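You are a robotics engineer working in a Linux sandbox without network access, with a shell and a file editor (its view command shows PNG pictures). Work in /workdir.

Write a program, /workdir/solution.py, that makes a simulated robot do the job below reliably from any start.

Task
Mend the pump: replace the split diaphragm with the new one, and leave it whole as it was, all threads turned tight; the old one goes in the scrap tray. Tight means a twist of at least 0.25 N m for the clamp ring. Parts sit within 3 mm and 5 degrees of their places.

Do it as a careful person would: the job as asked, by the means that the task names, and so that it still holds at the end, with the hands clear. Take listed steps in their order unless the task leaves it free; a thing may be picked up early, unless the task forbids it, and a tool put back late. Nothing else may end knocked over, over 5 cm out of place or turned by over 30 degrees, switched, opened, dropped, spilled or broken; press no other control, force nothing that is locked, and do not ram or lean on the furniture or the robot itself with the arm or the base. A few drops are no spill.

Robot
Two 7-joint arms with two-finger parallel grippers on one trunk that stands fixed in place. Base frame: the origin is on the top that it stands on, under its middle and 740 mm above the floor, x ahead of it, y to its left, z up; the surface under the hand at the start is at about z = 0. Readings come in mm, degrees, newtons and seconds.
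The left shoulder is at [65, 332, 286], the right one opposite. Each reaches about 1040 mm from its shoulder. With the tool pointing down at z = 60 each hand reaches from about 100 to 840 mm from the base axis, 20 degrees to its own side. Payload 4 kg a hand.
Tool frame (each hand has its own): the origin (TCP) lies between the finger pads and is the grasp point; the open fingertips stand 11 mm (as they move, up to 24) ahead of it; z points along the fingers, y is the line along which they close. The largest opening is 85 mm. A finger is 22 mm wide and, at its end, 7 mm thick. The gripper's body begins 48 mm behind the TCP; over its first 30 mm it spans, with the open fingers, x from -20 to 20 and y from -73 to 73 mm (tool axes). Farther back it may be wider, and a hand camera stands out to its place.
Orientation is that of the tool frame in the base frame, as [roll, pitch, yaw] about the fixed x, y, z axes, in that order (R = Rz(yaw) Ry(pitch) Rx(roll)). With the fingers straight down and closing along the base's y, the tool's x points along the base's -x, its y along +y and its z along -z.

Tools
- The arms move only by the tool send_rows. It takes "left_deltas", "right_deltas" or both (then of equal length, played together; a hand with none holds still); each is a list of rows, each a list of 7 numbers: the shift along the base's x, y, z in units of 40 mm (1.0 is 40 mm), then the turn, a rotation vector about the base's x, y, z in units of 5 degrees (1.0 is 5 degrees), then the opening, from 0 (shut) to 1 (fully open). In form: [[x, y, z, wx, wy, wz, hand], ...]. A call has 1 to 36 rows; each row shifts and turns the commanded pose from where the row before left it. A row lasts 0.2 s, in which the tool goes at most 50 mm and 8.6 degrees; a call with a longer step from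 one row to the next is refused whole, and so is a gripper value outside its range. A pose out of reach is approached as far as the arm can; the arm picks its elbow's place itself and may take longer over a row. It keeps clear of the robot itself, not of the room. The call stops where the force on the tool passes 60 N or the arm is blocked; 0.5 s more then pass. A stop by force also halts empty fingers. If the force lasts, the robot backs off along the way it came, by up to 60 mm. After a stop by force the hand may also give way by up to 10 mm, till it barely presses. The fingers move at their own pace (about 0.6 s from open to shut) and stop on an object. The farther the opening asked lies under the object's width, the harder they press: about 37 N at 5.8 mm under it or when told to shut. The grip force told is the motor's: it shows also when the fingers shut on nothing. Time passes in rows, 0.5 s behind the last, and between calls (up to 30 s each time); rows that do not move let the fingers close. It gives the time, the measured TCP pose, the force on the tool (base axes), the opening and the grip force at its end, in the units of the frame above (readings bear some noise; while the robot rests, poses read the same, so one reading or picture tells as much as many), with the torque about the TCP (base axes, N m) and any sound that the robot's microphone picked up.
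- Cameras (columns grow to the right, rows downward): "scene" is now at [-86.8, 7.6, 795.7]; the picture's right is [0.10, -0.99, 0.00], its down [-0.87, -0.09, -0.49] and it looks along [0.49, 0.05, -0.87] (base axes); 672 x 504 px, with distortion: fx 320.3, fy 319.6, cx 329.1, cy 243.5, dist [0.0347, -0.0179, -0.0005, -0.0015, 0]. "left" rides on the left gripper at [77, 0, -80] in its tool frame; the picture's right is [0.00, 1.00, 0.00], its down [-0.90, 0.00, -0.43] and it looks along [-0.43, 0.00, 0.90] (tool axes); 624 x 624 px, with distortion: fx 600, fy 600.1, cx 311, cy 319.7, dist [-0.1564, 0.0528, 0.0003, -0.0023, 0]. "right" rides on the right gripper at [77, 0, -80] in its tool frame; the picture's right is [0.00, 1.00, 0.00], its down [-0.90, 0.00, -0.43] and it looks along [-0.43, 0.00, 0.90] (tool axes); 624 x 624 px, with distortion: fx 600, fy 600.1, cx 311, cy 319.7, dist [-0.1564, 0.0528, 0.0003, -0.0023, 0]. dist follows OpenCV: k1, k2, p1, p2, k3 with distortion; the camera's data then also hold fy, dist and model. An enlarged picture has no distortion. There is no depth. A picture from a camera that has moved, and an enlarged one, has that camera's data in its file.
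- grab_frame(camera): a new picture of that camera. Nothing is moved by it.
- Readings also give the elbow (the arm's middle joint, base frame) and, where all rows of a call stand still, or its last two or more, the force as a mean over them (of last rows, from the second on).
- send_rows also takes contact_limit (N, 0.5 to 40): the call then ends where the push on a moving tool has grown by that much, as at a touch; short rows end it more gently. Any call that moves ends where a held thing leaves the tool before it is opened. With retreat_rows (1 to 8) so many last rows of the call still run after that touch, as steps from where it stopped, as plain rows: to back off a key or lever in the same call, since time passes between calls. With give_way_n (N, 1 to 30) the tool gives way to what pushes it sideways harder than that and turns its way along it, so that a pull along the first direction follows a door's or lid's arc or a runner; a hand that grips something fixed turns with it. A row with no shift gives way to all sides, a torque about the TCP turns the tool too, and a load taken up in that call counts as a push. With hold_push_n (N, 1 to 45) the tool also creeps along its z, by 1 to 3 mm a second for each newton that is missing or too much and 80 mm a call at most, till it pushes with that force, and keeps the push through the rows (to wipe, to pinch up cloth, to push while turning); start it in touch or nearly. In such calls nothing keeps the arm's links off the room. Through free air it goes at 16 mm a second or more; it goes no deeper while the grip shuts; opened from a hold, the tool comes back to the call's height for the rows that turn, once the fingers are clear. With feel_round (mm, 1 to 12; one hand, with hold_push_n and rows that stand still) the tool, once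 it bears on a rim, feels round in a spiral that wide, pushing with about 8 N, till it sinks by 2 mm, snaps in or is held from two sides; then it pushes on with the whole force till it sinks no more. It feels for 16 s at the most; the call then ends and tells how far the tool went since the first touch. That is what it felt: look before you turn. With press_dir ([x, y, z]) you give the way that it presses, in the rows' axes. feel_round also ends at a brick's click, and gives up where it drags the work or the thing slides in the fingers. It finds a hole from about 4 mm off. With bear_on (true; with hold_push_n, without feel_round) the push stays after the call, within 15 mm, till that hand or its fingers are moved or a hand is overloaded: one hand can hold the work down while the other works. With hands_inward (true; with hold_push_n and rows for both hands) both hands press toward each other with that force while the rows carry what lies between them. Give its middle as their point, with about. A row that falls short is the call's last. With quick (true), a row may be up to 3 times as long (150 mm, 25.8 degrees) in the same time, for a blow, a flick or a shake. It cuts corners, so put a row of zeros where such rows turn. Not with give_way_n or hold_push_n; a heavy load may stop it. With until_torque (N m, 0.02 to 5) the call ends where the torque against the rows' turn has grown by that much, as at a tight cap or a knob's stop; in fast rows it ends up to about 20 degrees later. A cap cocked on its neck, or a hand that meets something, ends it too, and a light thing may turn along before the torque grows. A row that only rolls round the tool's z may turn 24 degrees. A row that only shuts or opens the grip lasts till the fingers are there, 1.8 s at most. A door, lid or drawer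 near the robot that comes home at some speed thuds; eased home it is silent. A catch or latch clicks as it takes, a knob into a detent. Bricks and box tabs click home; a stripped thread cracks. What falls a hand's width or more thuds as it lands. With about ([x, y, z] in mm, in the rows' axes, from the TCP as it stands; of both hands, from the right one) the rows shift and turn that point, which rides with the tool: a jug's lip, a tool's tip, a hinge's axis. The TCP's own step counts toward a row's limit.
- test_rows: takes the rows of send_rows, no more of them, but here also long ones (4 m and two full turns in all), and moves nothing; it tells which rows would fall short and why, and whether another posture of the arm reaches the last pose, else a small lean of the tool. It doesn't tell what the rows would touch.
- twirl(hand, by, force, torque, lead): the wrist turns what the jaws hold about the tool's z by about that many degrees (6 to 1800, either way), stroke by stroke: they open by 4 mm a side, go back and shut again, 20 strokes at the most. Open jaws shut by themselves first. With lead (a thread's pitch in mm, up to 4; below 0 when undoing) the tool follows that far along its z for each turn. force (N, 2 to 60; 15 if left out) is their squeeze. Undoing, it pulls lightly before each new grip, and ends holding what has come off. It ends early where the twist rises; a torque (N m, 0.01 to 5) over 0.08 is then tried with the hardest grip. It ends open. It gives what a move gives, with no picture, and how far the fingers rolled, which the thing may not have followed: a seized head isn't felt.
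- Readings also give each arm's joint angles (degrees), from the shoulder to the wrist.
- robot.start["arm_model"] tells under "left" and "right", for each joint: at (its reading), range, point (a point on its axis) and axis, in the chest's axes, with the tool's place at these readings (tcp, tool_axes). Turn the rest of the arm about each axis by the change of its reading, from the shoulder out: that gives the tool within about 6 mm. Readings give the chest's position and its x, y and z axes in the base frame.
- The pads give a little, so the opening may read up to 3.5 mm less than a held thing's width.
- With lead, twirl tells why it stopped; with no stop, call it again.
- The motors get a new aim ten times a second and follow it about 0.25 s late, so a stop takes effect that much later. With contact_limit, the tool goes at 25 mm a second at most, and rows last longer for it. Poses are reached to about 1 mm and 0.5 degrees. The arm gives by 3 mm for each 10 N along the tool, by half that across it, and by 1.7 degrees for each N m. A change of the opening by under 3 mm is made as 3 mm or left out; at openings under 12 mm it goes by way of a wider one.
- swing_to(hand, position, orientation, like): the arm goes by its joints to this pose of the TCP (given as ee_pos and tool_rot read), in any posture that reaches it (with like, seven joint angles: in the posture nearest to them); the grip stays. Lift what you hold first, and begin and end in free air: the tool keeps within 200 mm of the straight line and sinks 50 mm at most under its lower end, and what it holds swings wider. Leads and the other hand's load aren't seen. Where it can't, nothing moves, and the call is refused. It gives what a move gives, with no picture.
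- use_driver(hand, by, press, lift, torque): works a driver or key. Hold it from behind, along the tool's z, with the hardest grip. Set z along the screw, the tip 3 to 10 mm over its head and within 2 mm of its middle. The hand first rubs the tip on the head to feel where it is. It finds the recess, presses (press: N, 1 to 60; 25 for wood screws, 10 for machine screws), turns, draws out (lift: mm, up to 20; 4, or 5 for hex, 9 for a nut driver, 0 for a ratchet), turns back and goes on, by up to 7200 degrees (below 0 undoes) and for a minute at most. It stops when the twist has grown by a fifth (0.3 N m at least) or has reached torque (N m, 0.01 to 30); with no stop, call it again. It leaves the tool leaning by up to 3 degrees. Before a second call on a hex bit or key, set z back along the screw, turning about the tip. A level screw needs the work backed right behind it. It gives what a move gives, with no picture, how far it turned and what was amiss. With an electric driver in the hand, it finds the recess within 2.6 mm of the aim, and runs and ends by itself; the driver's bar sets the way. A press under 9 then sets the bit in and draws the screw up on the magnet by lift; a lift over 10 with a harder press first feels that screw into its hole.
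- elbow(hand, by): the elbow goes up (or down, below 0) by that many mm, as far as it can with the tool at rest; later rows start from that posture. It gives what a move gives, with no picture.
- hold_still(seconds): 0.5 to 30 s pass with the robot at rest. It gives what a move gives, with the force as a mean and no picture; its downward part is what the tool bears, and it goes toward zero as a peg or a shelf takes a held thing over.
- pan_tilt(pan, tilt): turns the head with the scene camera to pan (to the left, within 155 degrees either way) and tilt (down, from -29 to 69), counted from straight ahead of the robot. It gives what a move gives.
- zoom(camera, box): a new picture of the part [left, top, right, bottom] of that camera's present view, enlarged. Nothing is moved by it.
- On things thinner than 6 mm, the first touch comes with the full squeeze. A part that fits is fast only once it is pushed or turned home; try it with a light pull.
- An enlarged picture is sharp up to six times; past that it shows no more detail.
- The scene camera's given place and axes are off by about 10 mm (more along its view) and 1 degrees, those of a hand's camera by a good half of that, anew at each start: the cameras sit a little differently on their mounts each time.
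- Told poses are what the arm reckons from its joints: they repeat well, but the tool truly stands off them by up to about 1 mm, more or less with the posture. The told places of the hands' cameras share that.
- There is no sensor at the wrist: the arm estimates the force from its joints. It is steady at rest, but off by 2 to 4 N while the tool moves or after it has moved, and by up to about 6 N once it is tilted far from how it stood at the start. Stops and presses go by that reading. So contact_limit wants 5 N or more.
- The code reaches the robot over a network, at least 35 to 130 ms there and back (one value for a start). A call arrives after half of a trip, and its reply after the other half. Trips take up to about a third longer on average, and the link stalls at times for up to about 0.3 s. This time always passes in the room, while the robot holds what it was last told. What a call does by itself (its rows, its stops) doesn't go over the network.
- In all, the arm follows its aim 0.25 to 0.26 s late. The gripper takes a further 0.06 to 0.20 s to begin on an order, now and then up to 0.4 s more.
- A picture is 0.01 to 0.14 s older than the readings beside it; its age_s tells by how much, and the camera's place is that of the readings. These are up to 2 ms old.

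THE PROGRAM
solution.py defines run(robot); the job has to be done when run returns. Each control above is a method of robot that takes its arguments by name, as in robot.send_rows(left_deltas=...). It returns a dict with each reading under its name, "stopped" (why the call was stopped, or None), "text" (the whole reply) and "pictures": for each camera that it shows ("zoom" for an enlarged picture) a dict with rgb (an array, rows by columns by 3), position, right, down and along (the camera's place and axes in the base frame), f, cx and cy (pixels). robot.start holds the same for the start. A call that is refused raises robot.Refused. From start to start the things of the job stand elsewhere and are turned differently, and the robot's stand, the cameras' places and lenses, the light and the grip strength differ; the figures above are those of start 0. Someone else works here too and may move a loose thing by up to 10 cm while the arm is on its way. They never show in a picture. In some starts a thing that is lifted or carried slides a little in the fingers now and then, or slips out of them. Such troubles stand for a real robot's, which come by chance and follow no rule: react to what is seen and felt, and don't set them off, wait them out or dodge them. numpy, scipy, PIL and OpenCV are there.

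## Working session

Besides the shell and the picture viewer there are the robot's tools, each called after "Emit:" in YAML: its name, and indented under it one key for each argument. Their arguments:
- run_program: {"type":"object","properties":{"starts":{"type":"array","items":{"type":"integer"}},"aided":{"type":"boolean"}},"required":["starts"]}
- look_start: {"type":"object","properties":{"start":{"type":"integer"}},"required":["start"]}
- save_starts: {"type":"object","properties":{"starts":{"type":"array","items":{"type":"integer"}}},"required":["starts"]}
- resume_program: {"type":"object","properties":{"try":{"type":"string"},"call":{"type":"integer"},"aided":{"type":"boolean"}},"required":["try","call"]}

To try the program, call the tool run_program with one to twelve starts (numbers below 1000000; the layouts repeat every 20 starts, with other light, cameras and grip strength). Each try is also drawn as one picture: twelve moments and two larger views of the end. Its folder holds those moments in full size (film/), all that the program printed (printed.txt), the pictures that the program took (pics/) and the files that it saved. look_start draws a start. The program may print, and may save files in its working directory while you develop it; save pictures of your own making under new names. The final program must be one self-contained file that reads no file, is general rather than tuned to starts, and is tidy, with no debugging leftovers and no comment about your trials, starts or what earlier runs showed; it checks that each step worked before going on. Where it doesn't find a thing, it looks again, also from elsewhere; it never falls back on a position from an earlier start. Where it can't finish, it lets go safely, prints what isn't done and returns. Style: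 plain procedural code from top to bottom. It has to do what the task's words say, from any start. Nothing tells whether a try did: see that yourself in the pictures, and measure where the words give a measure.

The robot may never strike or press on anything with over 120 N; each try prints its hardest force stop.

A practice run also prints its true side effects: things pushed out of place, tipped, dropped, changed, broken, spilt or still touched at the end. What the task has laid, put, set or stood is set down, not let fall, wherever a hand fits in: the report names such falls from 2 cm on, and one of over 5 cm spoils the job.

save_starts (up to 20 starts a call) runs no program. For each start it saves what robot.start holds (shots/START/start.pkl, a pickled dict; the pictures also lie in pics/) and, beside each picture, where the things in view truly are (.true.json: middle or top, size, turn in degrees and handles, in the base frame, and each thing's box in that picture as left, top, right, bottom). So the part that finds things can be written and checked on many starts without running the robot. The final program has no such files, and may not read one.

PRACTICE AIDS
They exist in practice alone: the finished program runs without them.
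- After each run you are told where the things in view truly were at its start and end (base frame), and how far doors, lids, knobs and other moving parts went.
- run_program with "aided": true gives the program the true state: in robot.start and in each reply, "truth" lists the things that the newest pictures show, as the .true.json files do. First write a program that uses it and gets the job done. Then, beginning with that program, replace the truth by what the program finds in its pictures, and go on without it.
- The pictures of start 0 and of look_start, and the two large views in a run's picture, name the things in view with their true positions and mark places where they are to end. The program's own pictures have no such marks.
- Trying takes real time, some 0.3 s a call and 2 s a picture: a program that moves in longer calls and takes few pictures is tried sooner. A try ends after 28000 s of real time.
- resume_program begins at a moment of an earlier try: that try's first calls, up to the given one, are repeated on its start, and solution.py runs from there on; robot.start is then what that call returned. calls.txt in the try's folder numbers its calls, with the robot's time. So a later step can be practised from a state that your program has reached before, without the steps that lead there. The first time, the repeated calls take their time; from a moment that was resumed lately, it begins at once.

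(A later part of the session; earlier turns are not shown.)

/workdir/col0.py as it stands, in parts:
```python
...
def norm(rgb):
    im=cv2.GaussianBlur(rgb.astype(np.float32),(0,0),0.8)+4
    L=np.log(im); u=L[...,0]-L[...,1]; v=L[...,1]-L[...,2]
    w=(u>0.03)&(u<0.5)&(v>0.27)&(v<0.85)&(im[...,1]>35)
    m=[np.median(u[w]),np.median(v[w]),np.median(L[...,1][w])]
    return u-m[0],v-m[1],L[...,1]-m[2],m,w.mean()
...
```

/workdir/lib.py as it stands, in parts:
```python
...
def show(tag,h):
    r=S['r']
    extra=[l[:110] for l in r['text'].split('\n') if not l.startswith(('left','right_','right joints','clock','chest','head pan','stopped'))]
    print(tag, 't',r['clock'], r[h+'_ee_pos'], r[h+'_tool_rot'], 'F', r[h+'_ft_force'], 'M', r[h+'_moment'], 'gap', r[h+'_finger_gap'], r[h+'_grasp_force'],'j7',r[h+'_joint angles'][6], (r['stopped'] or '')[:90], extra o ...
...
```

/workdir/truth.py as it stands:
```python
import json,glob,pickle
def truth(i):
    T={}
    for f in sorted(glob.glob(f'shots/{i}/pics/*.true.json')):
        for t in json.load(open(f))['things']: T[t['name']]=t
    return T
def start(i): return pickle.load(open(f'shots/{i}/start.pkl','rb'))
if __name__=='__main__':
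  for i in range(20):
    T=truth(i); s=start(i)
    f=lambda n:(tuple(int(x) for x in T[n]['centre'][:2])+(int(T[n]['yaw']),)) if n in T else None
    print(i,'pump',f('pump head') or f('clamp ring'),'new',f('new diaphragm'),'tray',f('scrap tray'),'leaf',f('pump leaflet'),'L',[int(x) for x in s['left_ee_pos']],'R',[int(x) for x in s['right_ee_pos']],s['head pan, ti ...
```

View /workdir/v/a.png

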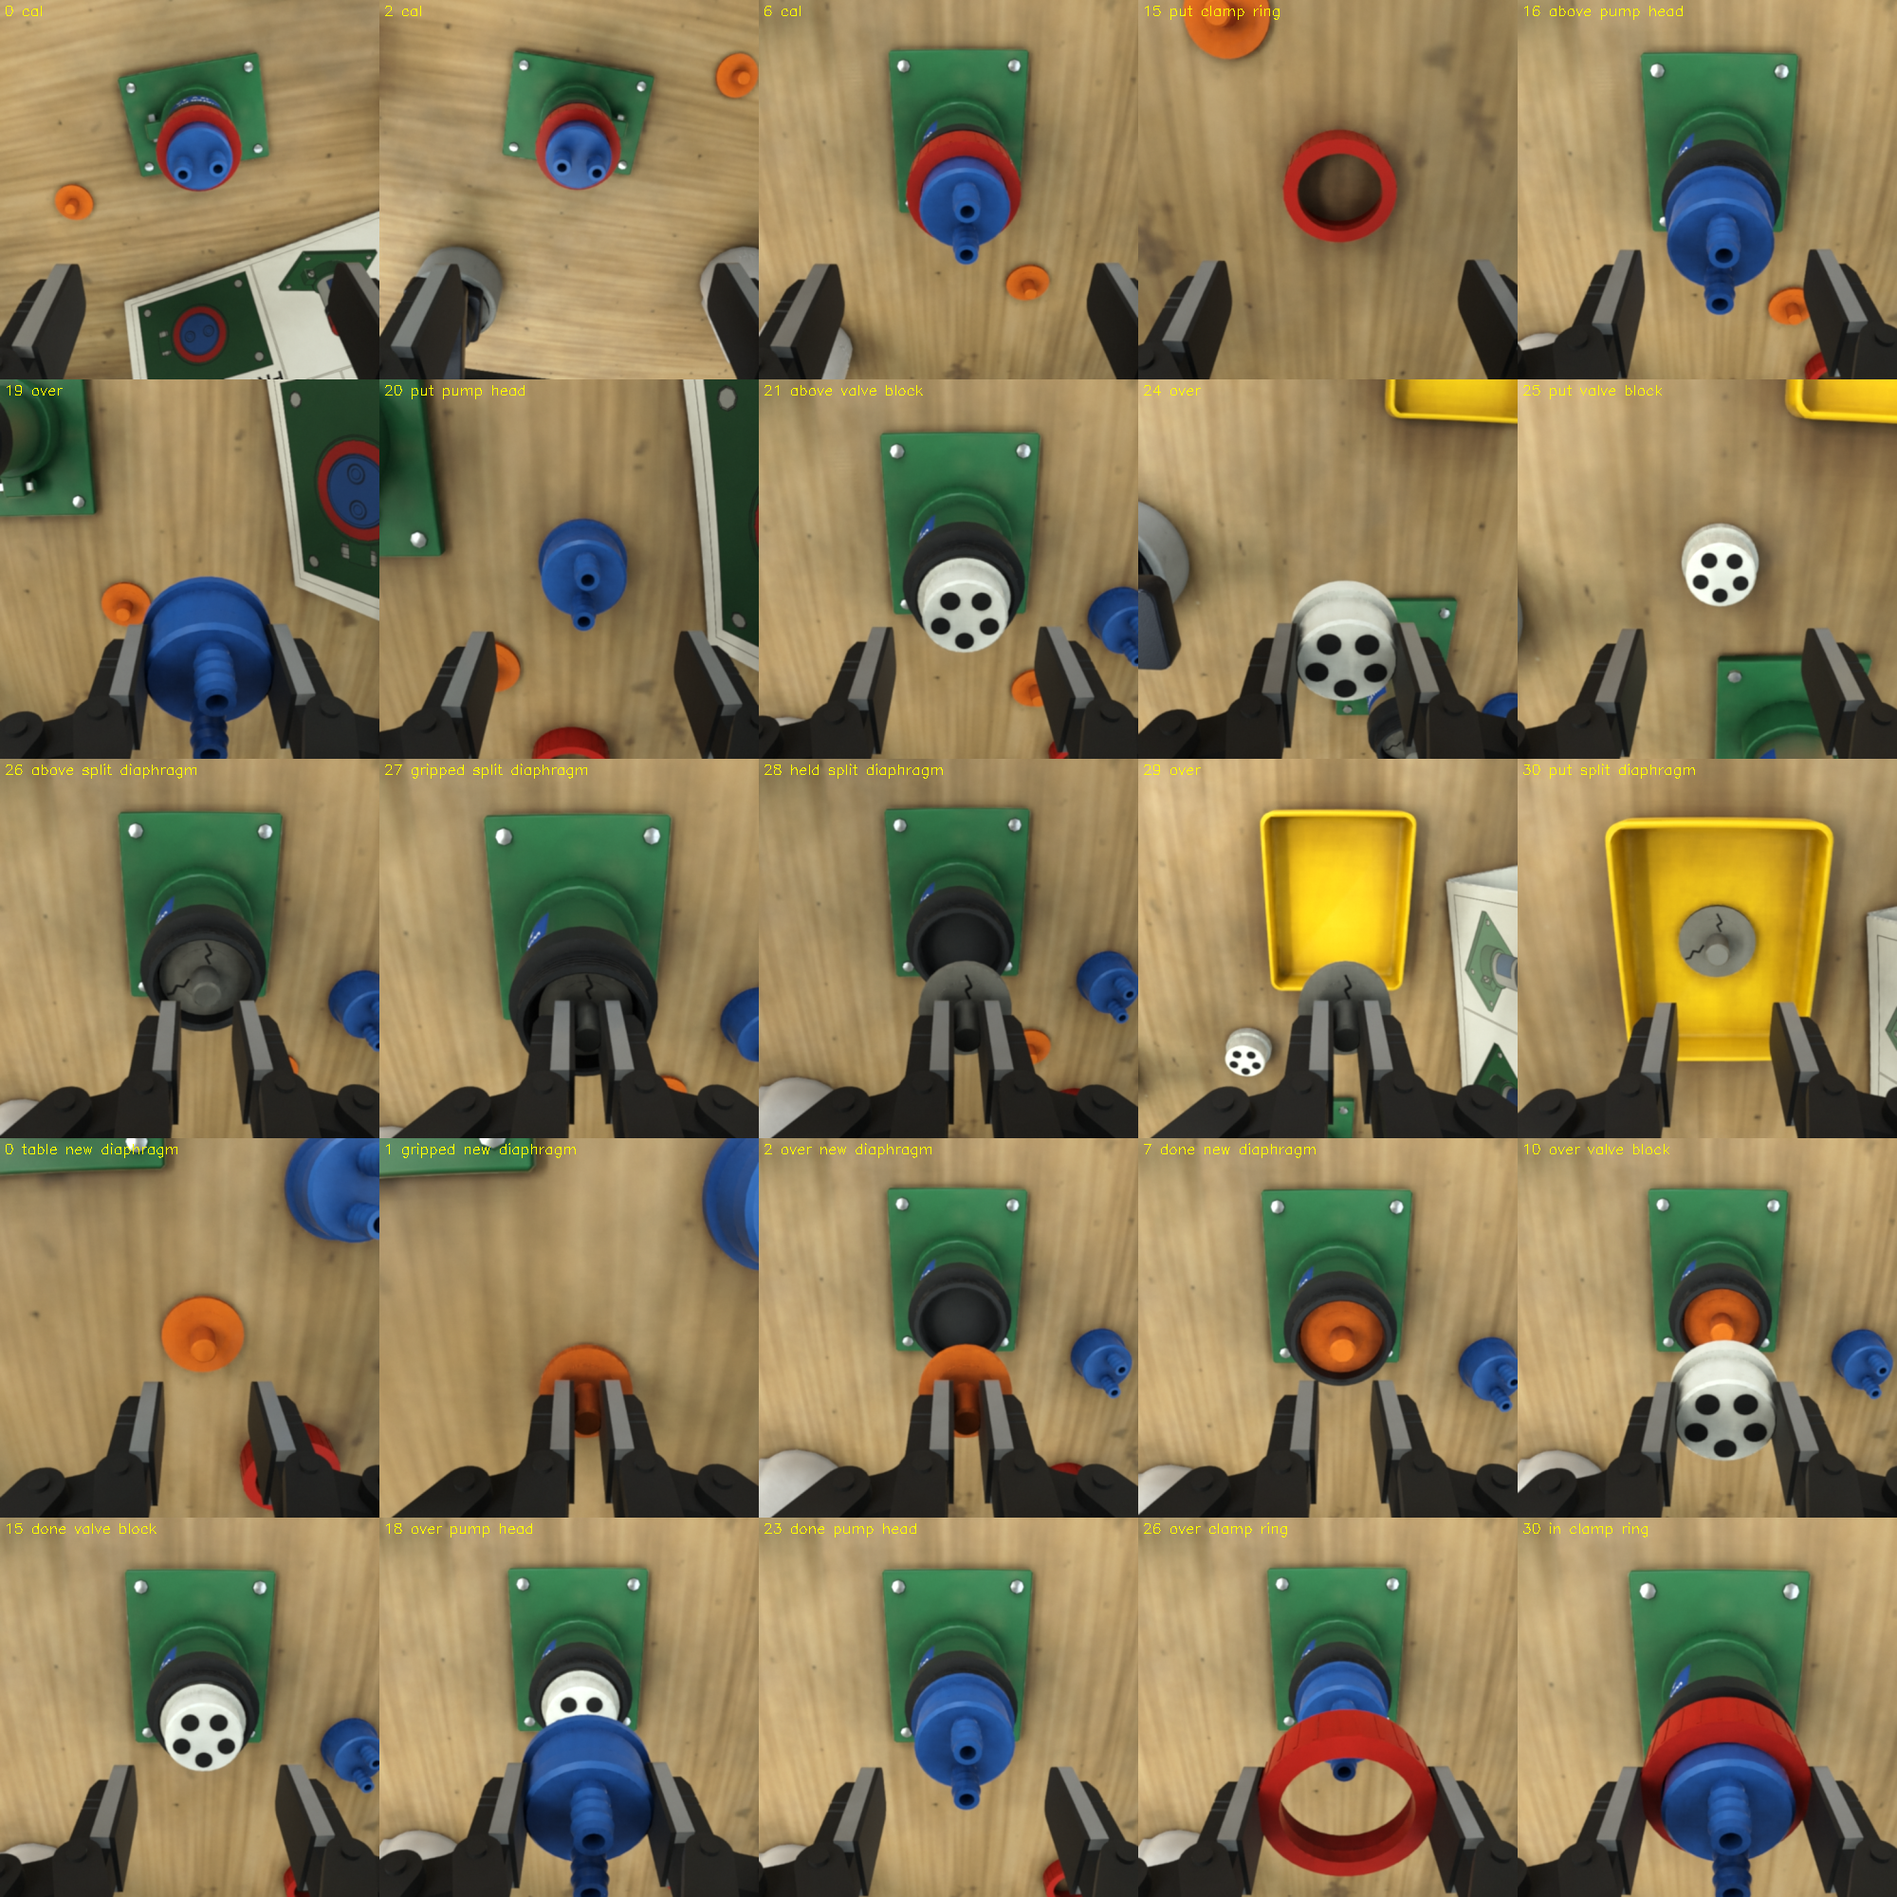

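```bash
mkdir -p /workdir/src && cd /workdir && cat > src/a_head.py <<'E'
"""Mend the pump: take it apart, swap the diaphragm, and put it together again.

One arm does the job and the other is drawn out of its way. Lengths are in mm and angles
in degrees, in the base frame. A pose of the hand is [x, y, z, heading, lean]: the heading
is the side that its camera is on, and the lean tips the wrist toward that side. A part is
told by its foot (the middle of its underside) and its turn.
"""
import cv2
import numpy as np
from scipy import ndimage
from scipy.optimize import least_squares
from scipy.spatial.transform import Rotation

RING, HEAD, BLOCK, OLD, NEW = 'clamp ring', 'pump head', 'valve block', 'split diaphragm', 'new diaphragm'

# pieces: convex solids as (x offset, [(radius, height), ...]); bore: circles that one sees through.
# marks: dark spots on top; period: the turn after which the part looks the same.
# width: between the pads; hold: the TCP above the foot; seat, entry: the foot when it is
# home and when it begins to go in.
DIAPHRAGM = dict(pieces=[(0, [(20.5, 0), (20.5, 3)]), (0, [(5.7, 0), (5.7, 20)])], bore=[], marks=[],
                 period=0, radius=20.5, height=20, width=11, opening=19, hold=32, seat=88, entry=100)
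PARTS = {
    RING: dict(pieces=[(0, [(29, 0), (29, 17), (28.6, 18)])], bore=[(21.8, 18), (21.8, 13), (25.4, 0)], marks=[],
               period=0, radius=29, height=18, width=58, opening=74, hold=22, seat=98.6, entry=146),
    HEAD: dict(pieces=[(0, [(24, 0), (24, 4.7)]), (0, [(21.1, 0), (21.1, 23.5), (20, 25.2)]),
                       (10.5, [(4.8, 20), (4.8, 43), (4.3, 46)]), (-10.5, [(4.8, 20), (4.8, 43), (4.3, 46)])],
               bore=[], marks=[(10.5, 0, 46), (-10.5, 0, 46)],
               period=180, radius=24, height=46, width=42, opening=62, hold=29, seat=100, entry=115),
    BLOCK: dict(pieces=[(0, [(20.5, 0), (20.5, 8)]), (0, [(17.5, 0), (17.5, 23)])], bore=[],
                marks=[(10.5 * np.cos(a), 10.5 * np.sin(a), 23) for a in np.radians(range(0, 360, 72))],
                period=72, radius=20.5, height=23, width=35, opening=55, hold=33.5, seat=92, entry=108),
    OLD: DIAPHRAGM,
    NEW: DIAPHRAGM,
}
BOLTS = np.array([(x, y, 10) for x in (-54, 54) for y in (-39, 39)], float)
THREAD_PITCH = 2
RING_TIGHT_FOOT = 92
TIGHT_TORQUE = 0.5
TRAY_SIZE = np.array([130, 100, 26])
LEAFLET_HALF_WIDTH, LEAFLET_DEPTH, LEAFLET_TOP, LEAFLET_LEAN = 210, 193, 265, np.radians(30)

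SHOULDERS = {'left': np.array([65, 332, 286]), 'right': np.array([65, -332, 286])}
WRIST_LENGTH = 309.5
REACH = (255, 705)
MOST_TWIST = 145

arm = {}    # the working hand: its side, aim, opening, last reading and camera mount
world = {}  # what has been found: pump, leaflet, wall, tray, bare bench
parts = {}  # each part's foot and turn where it was last seen


class GiveUp(Exception):
    """The job can't go on; the text tells why."""


# ---------------------------------------------------------------- geometry

def unit(angle):
    return np.array([np.cos(np.radians(angle)), np.sin(np.radians(angle))])


def angle_of(vector):
    return np.degrees(np.arctan2(vector[1], vector[0]))


def wrap(angle, period=360):
    return (angle + period / 2) % period - period / 2


def about_z(angle):
    return Rotation.from_euler('z', angle, degrees=True)


def circle(radius, height, x=0, count=48):
    around = unit(np.arange(count) * 360 / count).T * radius
    return np.column_stack([around + [x, 0], np.full(count, height)])


def distance(a, b):
    return np.linalg.norm(np.asarray(a)[..., :2] - np.asarray(b)[..., :2], axis=-1)


E
cat > src/b_see.py <<'E'
# ---------------------------------------------------------------- pictures

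def make_view(picture):
    """A picture's camera model and its colour masks, judged against the bench's wood."""
    left, _, right = np.linalg.svd(np.array([picture['right'], picture['down'], picture['along']]).T)
    lens = np.array([[picture['f'], 0, picture['cx']], [0, picture['fy'], picture['cy']], [0, 0, 1]])
    log = np.log(cv2.GaussianBlur(picture['rgb'].astype(np.float32), (0, 0), 0.8) + 4)
    u, v, light = log[..., 0] - log[..., 1], log[..., 1] - log[..., 2], log[..., 1]
    woody = (u > 0.03) & (u < 0.5) & (v > 0.27) & (v < 0.85) & (light > 3.5)
    if woody.any():
        u, v, light = (channel - np.median(channel[woody]) for channel in (u, v, light))
    neutral = (v < -0.17) & (v > -0.6) & (abs(u + 0.16) < 0.2)
    masks = {
        'wood': (abs(u) < 0.14) & (v > -0.15) & (v < 0.25) & (light > -0.9),
        'green': (u < -0.45) & (v > -0.25),
        'yellow': (abs(u) < 0.3) & (v > 0.55),
        RING: (u > 0.5) & (v < 0.15),
        HEAD: (u < -0.35) & (v < -0.6),
        NEW: (u > 0.28) & (v > 0.22),
        BLOCK: neutral & (light > -0.35),
        OLD: neutral & (light < 0.1) & (light > -1.2),
    }
    return dict(centre=np.array(picture['position'], float), axes=left @ right, lens=lens,
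                dist=np.array(picture['dist'], float), light=light, masks=masks)


def mounted(view, mount):
    """The view with its camera shifted and turned, in its own axes, by the mount's error."""
    return dict(view, centre=view['centre'] + view['axes'] @ mount[:3],
                axes=view['axes'] @ Rotation.from_rotvec(mount[3:], degrees=True).as_matrix())


def project(view, points):
    """Pixels of points; those behind the camera or far aside land outside the picture."""
    seen = (points - view['centre']) @ view['axes']
    x, y = np.moveaxis(np.clip(seen[..., :2] / np.maximum(seen[..., 2:], 1e-6), -1.4, 1.4), -1, 0)
    k1, k2, p1, p2, k3 = view['dist']
    r = x * x + y * y
    k = 1 + r * (k1 + r * (k2 + r * k3))
    bent = np.stack([x * k + 2 * p1 * x * y + p2 * (r + 2 * x * x), y * k + p1 * (r + 2 * y * y) + 2 * p2 * x * y], -1)
    return bent * view['lens'][[0, 1], [0, 1]] + view['lens'][:2, 2]


def undistort(view, pixels):
    return cv2.undistortPoints(np.array(pixels, float).reshape(-1, 1, 2), view['lens'], view['dist']).reshape(-1, 2)


def on_level(view, pixels, height):
    """Where the rays through these pixels meet the level at that height."""
    flat = undistort(view, pixels)
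    rays = np.column_stack([flat, np.ones(len(flat))]) @ view['axes'].T
    return view['centre'] + rays * (height - view['centre'][2]) / np.minimum(rays[:, 2:], -0.05)


def sample(view, mask, points):
    """The mask's value at each point; false outside the picture."""
    column, row = np.moveaxis(np.rint(project(view, points)).astype(int), -1, 0)
    rows, columns = mask.shape
    inside = (column >= 0) & (column < columns) & (row >= 0) & (row < rows)
    return mask[np.clip(row, 0, rows - 1), np.clip(column, 0, columns - 1)] & inside


def blobs(mask, least):
    """The pixels (column, row) of each patch of the mask with at least so many, largest first."""
    count, labels, stats, _ = cv2.connectedComponentsWithStats(mask.astype(np.uint8))
    order = sorted((k for k in range(1, count) if stats[k, 4] >= least), key=lambda k: -stats[k, 4])
    return [np.argwhere(labels == k)[:, ::-1] for k in order[:40]]


def footprint(view, pixels, height):
    """Middle, sides (longer first) and the long side's direction of a patch laid on a level."""
    hull = cv2.convexHull(pixels.astype(np.int32)).reshape(-1, 2)
    middle, sides, angle = cv2.minAreaRect(on_level(view, hull, height)[:, :2].astype(np.float32))
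    return np.array(middle), np.sort(sides)[::-1], angle + (90 if sides[1] > sides[0] else 0)


# ---------------------------------------------------------------- finding the pump and what stands round it

def pump_candidates(views):
    """Places, best first, with a blue head over a red ring over a green plate on bare wood."""
    found = []
    for view in views:
        for pixels in blobs(view['masks'][HEAD], 20):
            place, sides, _ = footprint(view, pixels, 125)
            if not 25 < sides[0] < 95 or np.linalg.norm(place) > 1100:
                continue
            near_side = unit(angle_of(view['centre'][:2] - place) + np.arange(-80, 81, 10)).T
            score = 1
            for colour, radius, height in ((RING, 28, 104), ('green', 42, 8), ('wood', 105, 0)):
                points = np.column_stack([place + near_side * radius, np.full(len(near_side), height)])
                score *= sample(view, view['masks'][colour], points).mean()
            if score > 0.03:
                found.append((score, place))
    return [place for _, place in sorted(found, key=lambda entry: -entry[0])]


def leaflet_points(leaflet, across, up):
    """Points on the face of leaflets [x, y, yaw], told by the middle of their front edge."""
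    along = np.moveaxis(unit(leaflet[..., 2:]), 0, -1)
    back = along[..., ::-1] * [-1, 1]
    flat = leaflet[..., None, :2] + along * across[:, None] + back * (up * np.sin(LEAFLET_LEAN))[:, None]
    height = np.broadcast_to(np.maximum(up, 0) * np.cos(LEAFLET_LEAN), flat.shape[:-1])
    return np.concatenate([flat, height[..., None]], -1)


def leaflet_score(views, leaflets):
    """How well leaflets fit: a green panel with a printed head, paper elsewhere, wood before it."""
    patterns = (('green', [(t, h) for t in (62, 80, 168, 186) for h in (20, 50, 80, 110)]),
                (HEAD, [(t, h) for t in (116, 132) for h in (57, 73)]),
                (BLOCK, [(t, h) for t in (-200, -95, 40) for h in (8, 50, 100, 140, 200, 250)]
                 + [(t, 125) for t in (70, 100, 190)]),
                ('wood', [(t, -20) for t in range(-200, 201, 40)]))
    score = 1
    for colour, pattern in patterns:
        points = leaflet_points(leaflets, *np.array(pattern, float).T)
        hits = np.array([sample(view, view['masks'][colour], points).mean(-1) for view in views])
        score = score * (0.05 + hits)
    return score.sum(0), score.max(0)


def find_leaflet(views):
    """The standing leaflet as [x, y, yaw], or None. Its prints look like the parts."""
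    guesses = []
    yaws = np.arange(0, 360, 6)
    for view in views:
        for pixels in blobs(view['masks'][HEAD], 8)[:10]:
            print_place = on_level(view, pixels.mean(0), 65 * np.cos(LEAFLET_LEAN))[0, :2]
            edge = print_place - 124 * unit(yaws).T - 65 * np.sin(LEAFLET_LEAN) * unit(yaws + 90).T
            guesses.append(np.column_stack([edge, yaws]))
    if not guesses:
        return None
    guesses = np.vstack(guesses)
    steps = np.stack(np.meshgrid(*[np.arange(-3, 4)] * 3), -1).reshape(-1, 3)
    for step in ([6, 6, 2], [2, 2, 0.7]):
        guesses = guesses[leaflet_score(views, guesses)[0].argmax()] + steps * step
    total, best = leaflet_score(views, guesses)
    return guesses[total.argmax()] if best[total.argmax()] > 0.15 else None


def without_leaflet(view, colour):
    """The mask of that colour with the leaflet's face blanked out."""
    mask = view['masks'][colour].astype(np.uint8)
    if world.get('leaflet') is not None:
        across, up = np.meshgrid(np.arange(-215, 216, 10.0), np.arange(0, 311, 10.0))
        points = leaflet_points(world['leaflet'], across.ravel(), up.ravel())
        pixels = project(view, points)[(points - view['centre']) @ view['axes'][:, 2] > 20]
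        pixels = pixels[(abs(pixels - view['lens'][:2, 2]) < 450).all(1)]
        if len(pixels) > 2:
            cv2.fillConvexPoly(mask, cv2.convexHull(pixels.astype(np.int32)), 0)
    return mask > 0


def see_tray(view):
    """The tray's middle, its direction and whether all of it shows; None if it doesn't show."""
    for pixels in blobs(view['masks']['yellow'], 150):
        middle, sides, angle = footprint(view, pixels, 20)
        if 70 < sides[0] < 175 and sides[1] > 35 and distance(middle, world['pump']) < 700:
            return dict(middle=middle, angle=angle, whole=(abs(sides - TRAY_SIZE[:2]) < 18).all())
    return None


def part_candidates(view, name):
    """Places on the bench where a patch of the part's colour and size shows."""
    size = 2 * PARTS[name]['radius']
    found = []
    for pixels in blobs(without_leaflet(view, name), 25):
        place, sides, _ = footprint(view, pixels, PARTS[name]['height'] / 3)
        if not (0.55 * size < sides[0] < 2.2 * size and sides[1] > 0.25 * size):
            continue
        around = circle(sides[0] / 2 + 12, 0) + [*place, 0]
        ground = sum(sample(view, view['masks'][colour], around).mean() for colour in ('wood', 'yellow', 'green'))
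        if ground > 0.3 and distance(place, world['pump']) < 700:
            found.append(place)
    return found


E
cat > t_survey.py <<'E'
import time,sys
exec(open('src/a_head.py').read()+open('src/b_see.py').read())
from truth import truth,start
np.set_printoptions(precision=0,suppress=True,linewidth=200)
for i in range(20):
    s=start(i); T=truth(i); t0=time.time()
    views=[make_view(s['pictures'][c]) for c in ('scene','left','right')]
    P=pump_candidates(views); tp=np.array((T.get('pump head') or T['clamp ring'])['centre'][:2])
    world['pump']=tp
    L=find_leaflet(views); world['leaflet']=L
    le=None
    if L is not None and 'pump leaflet' in T:
        o=T['pump leaflet']; e=np.array(o['centre'][:2])-96.5*unit(o['yaw']+90); le=np.r_[L[:2]-e,wrap(L[2]-o['yaw']),100*leaflet_score(views,L[None])[1]]
    tr=[see_tray(v) for v in views]
    tt=np.array(T['scrap tray']['centre'][:2]) if 'scrap tray' in T else 0
    nd=[[p-T[NEW]['centre'][:2] for p in part_candidates(v,NEW)] for v in views]
    print(i,'pump',*[p-tp for p in P],'| leaf',le if le is not None else L,'| tray',*[f"{t['middle']-tt}{int(t['whole'])}" if t else '-' for t in tr],'| new',*[''.join(map(str,n)) or '-' for n in nd],f'{time.time()-t0:.1f}s')
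E
python3 t_survey.py
```

```text
0 pump [-30.  11.] [2. 3.] | leaf [ 3. -4.  0. 71.] | tray [-30.   9.]1 [0. 3.]1 - | new [-32.  21.] - [1. 6.] 0.1s
1 pump [-1. -5.] [ 6. 14.] | leaf [  6. -18.   3.  70.] | tray [ 1. -1.]1 - - | new [-8. -7.] - [-15.  -6.] 0.1s
2 pump [10. 13.] | leaf [14.  2.  4. 64.] | tray [177.  -8.]1 - - | new [ 9. 17.] - [-3. -1.] 0.1s
3 pump [ 5. 10.] | leaf [  9.  10.  -2. 100.] | tray [11.  0.]1 - - | new [13. 12.] - - 0.1s
4 pump [1. 4.] [-16.  18.] | leaf [ 363. -560.  273.] | tray [-14.  17.]1 - - | new - - [3. 9.] 0.1s
5 pump [-12.  25.] | leaf [-34.   4.  11.  70.] | tray [159.  65.]1 - - | new [-17.  33.] - [-1. -6.] 0.1s
6 pump [-16. -13.] [-0.  4.] | leaf [12. 13.  1. 57.] | tray [-14.  -8.]1 [53. 31.]0 - | new [-22. -13.] [2. 3.] - 0.1s
7 pump [-4.  1.] [ 5. 31.] | leaf [15. 26. -0. 88.] | tray [10. 31.]1 - - | new [ 8. 31.] [-12.   0.] - 0.1s
8 pump [-12.  -7.] [10. -9.] | leaf [ -1. -16.   0. 102.] | tray [-11.  -7.]1 - - | new [-9. -9.] - [  2. -12.] 0.1s
9 pump [-19.   2.] | leaf [-19.  -1.   1.  85.] | tray [-20.  -4.]1 - - | new [-16.   1.] - - 0.1s
10 pump [-11.  -4.] [18. -1.] | leaf [ -4.  -4.  -1. 116.] | tray [-10. -12.]1 [-3. -1.]1 - | new [-7. -1.] - - 0.1s
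11 pump [-7. -2.] [4. 4.] | leaf [-5. -6.  1. 93.] | tray [-6. -6.]1 - - | new [-6. -1.] - [3. 8.] 0.1s
12 pump [-5. -2.] | leaf [ 3. -7.  0. 85.] | tray [-6. -2.]1 - - | new [-4. -3.] - - 0.1s
13 pump [-13.  -3.] [-0.  1.] | leaf [ 1. -2. -1. 75.] | tray [-13. -10.]1 - - | new [-12.   7.] - [ 1. -3.] 0.1s
14 pump [ 16. -10.] | leaf [ 19. -13.   3.  93.] | tray [11. -4.]1 - - | new [ 22. -16.] - [ 5. -3.] 0.1s
15 pump [ 7. -8.] | leaf [ 13. -15.   1.  82.] | tray [206. -63.]1 - - | new [ 5. -7.] - - 0.1s
16 pump [-8. 19.] | leaf [ 7. -3.  0. 95.] | tray [-7. 11.]1 - - | new [-6. 22.] - [3. 1.] 0.1s
17 pump [-11. -21.] [-2. -7.] | leaf [ -1. -26.  -2.  93.] | tray [ -8. -21.]1 [5. 1.]1 - | new [-10. -22.] [3. 3.] - 0.1s
18 pump [ 4. -2.] | leaf [  2. -14.   4.  80.] | tray [168.  46.]1 - - | new [  6. -13.] [18.  2.] [ -1. -15.] 0.1s
19 pump [ 10. -12.] | leaf [ 29. -23.   0.  95.] | tray [268. 165.]1 - - | new [ 17. -15.] - [4. 1.] 0.1s
```

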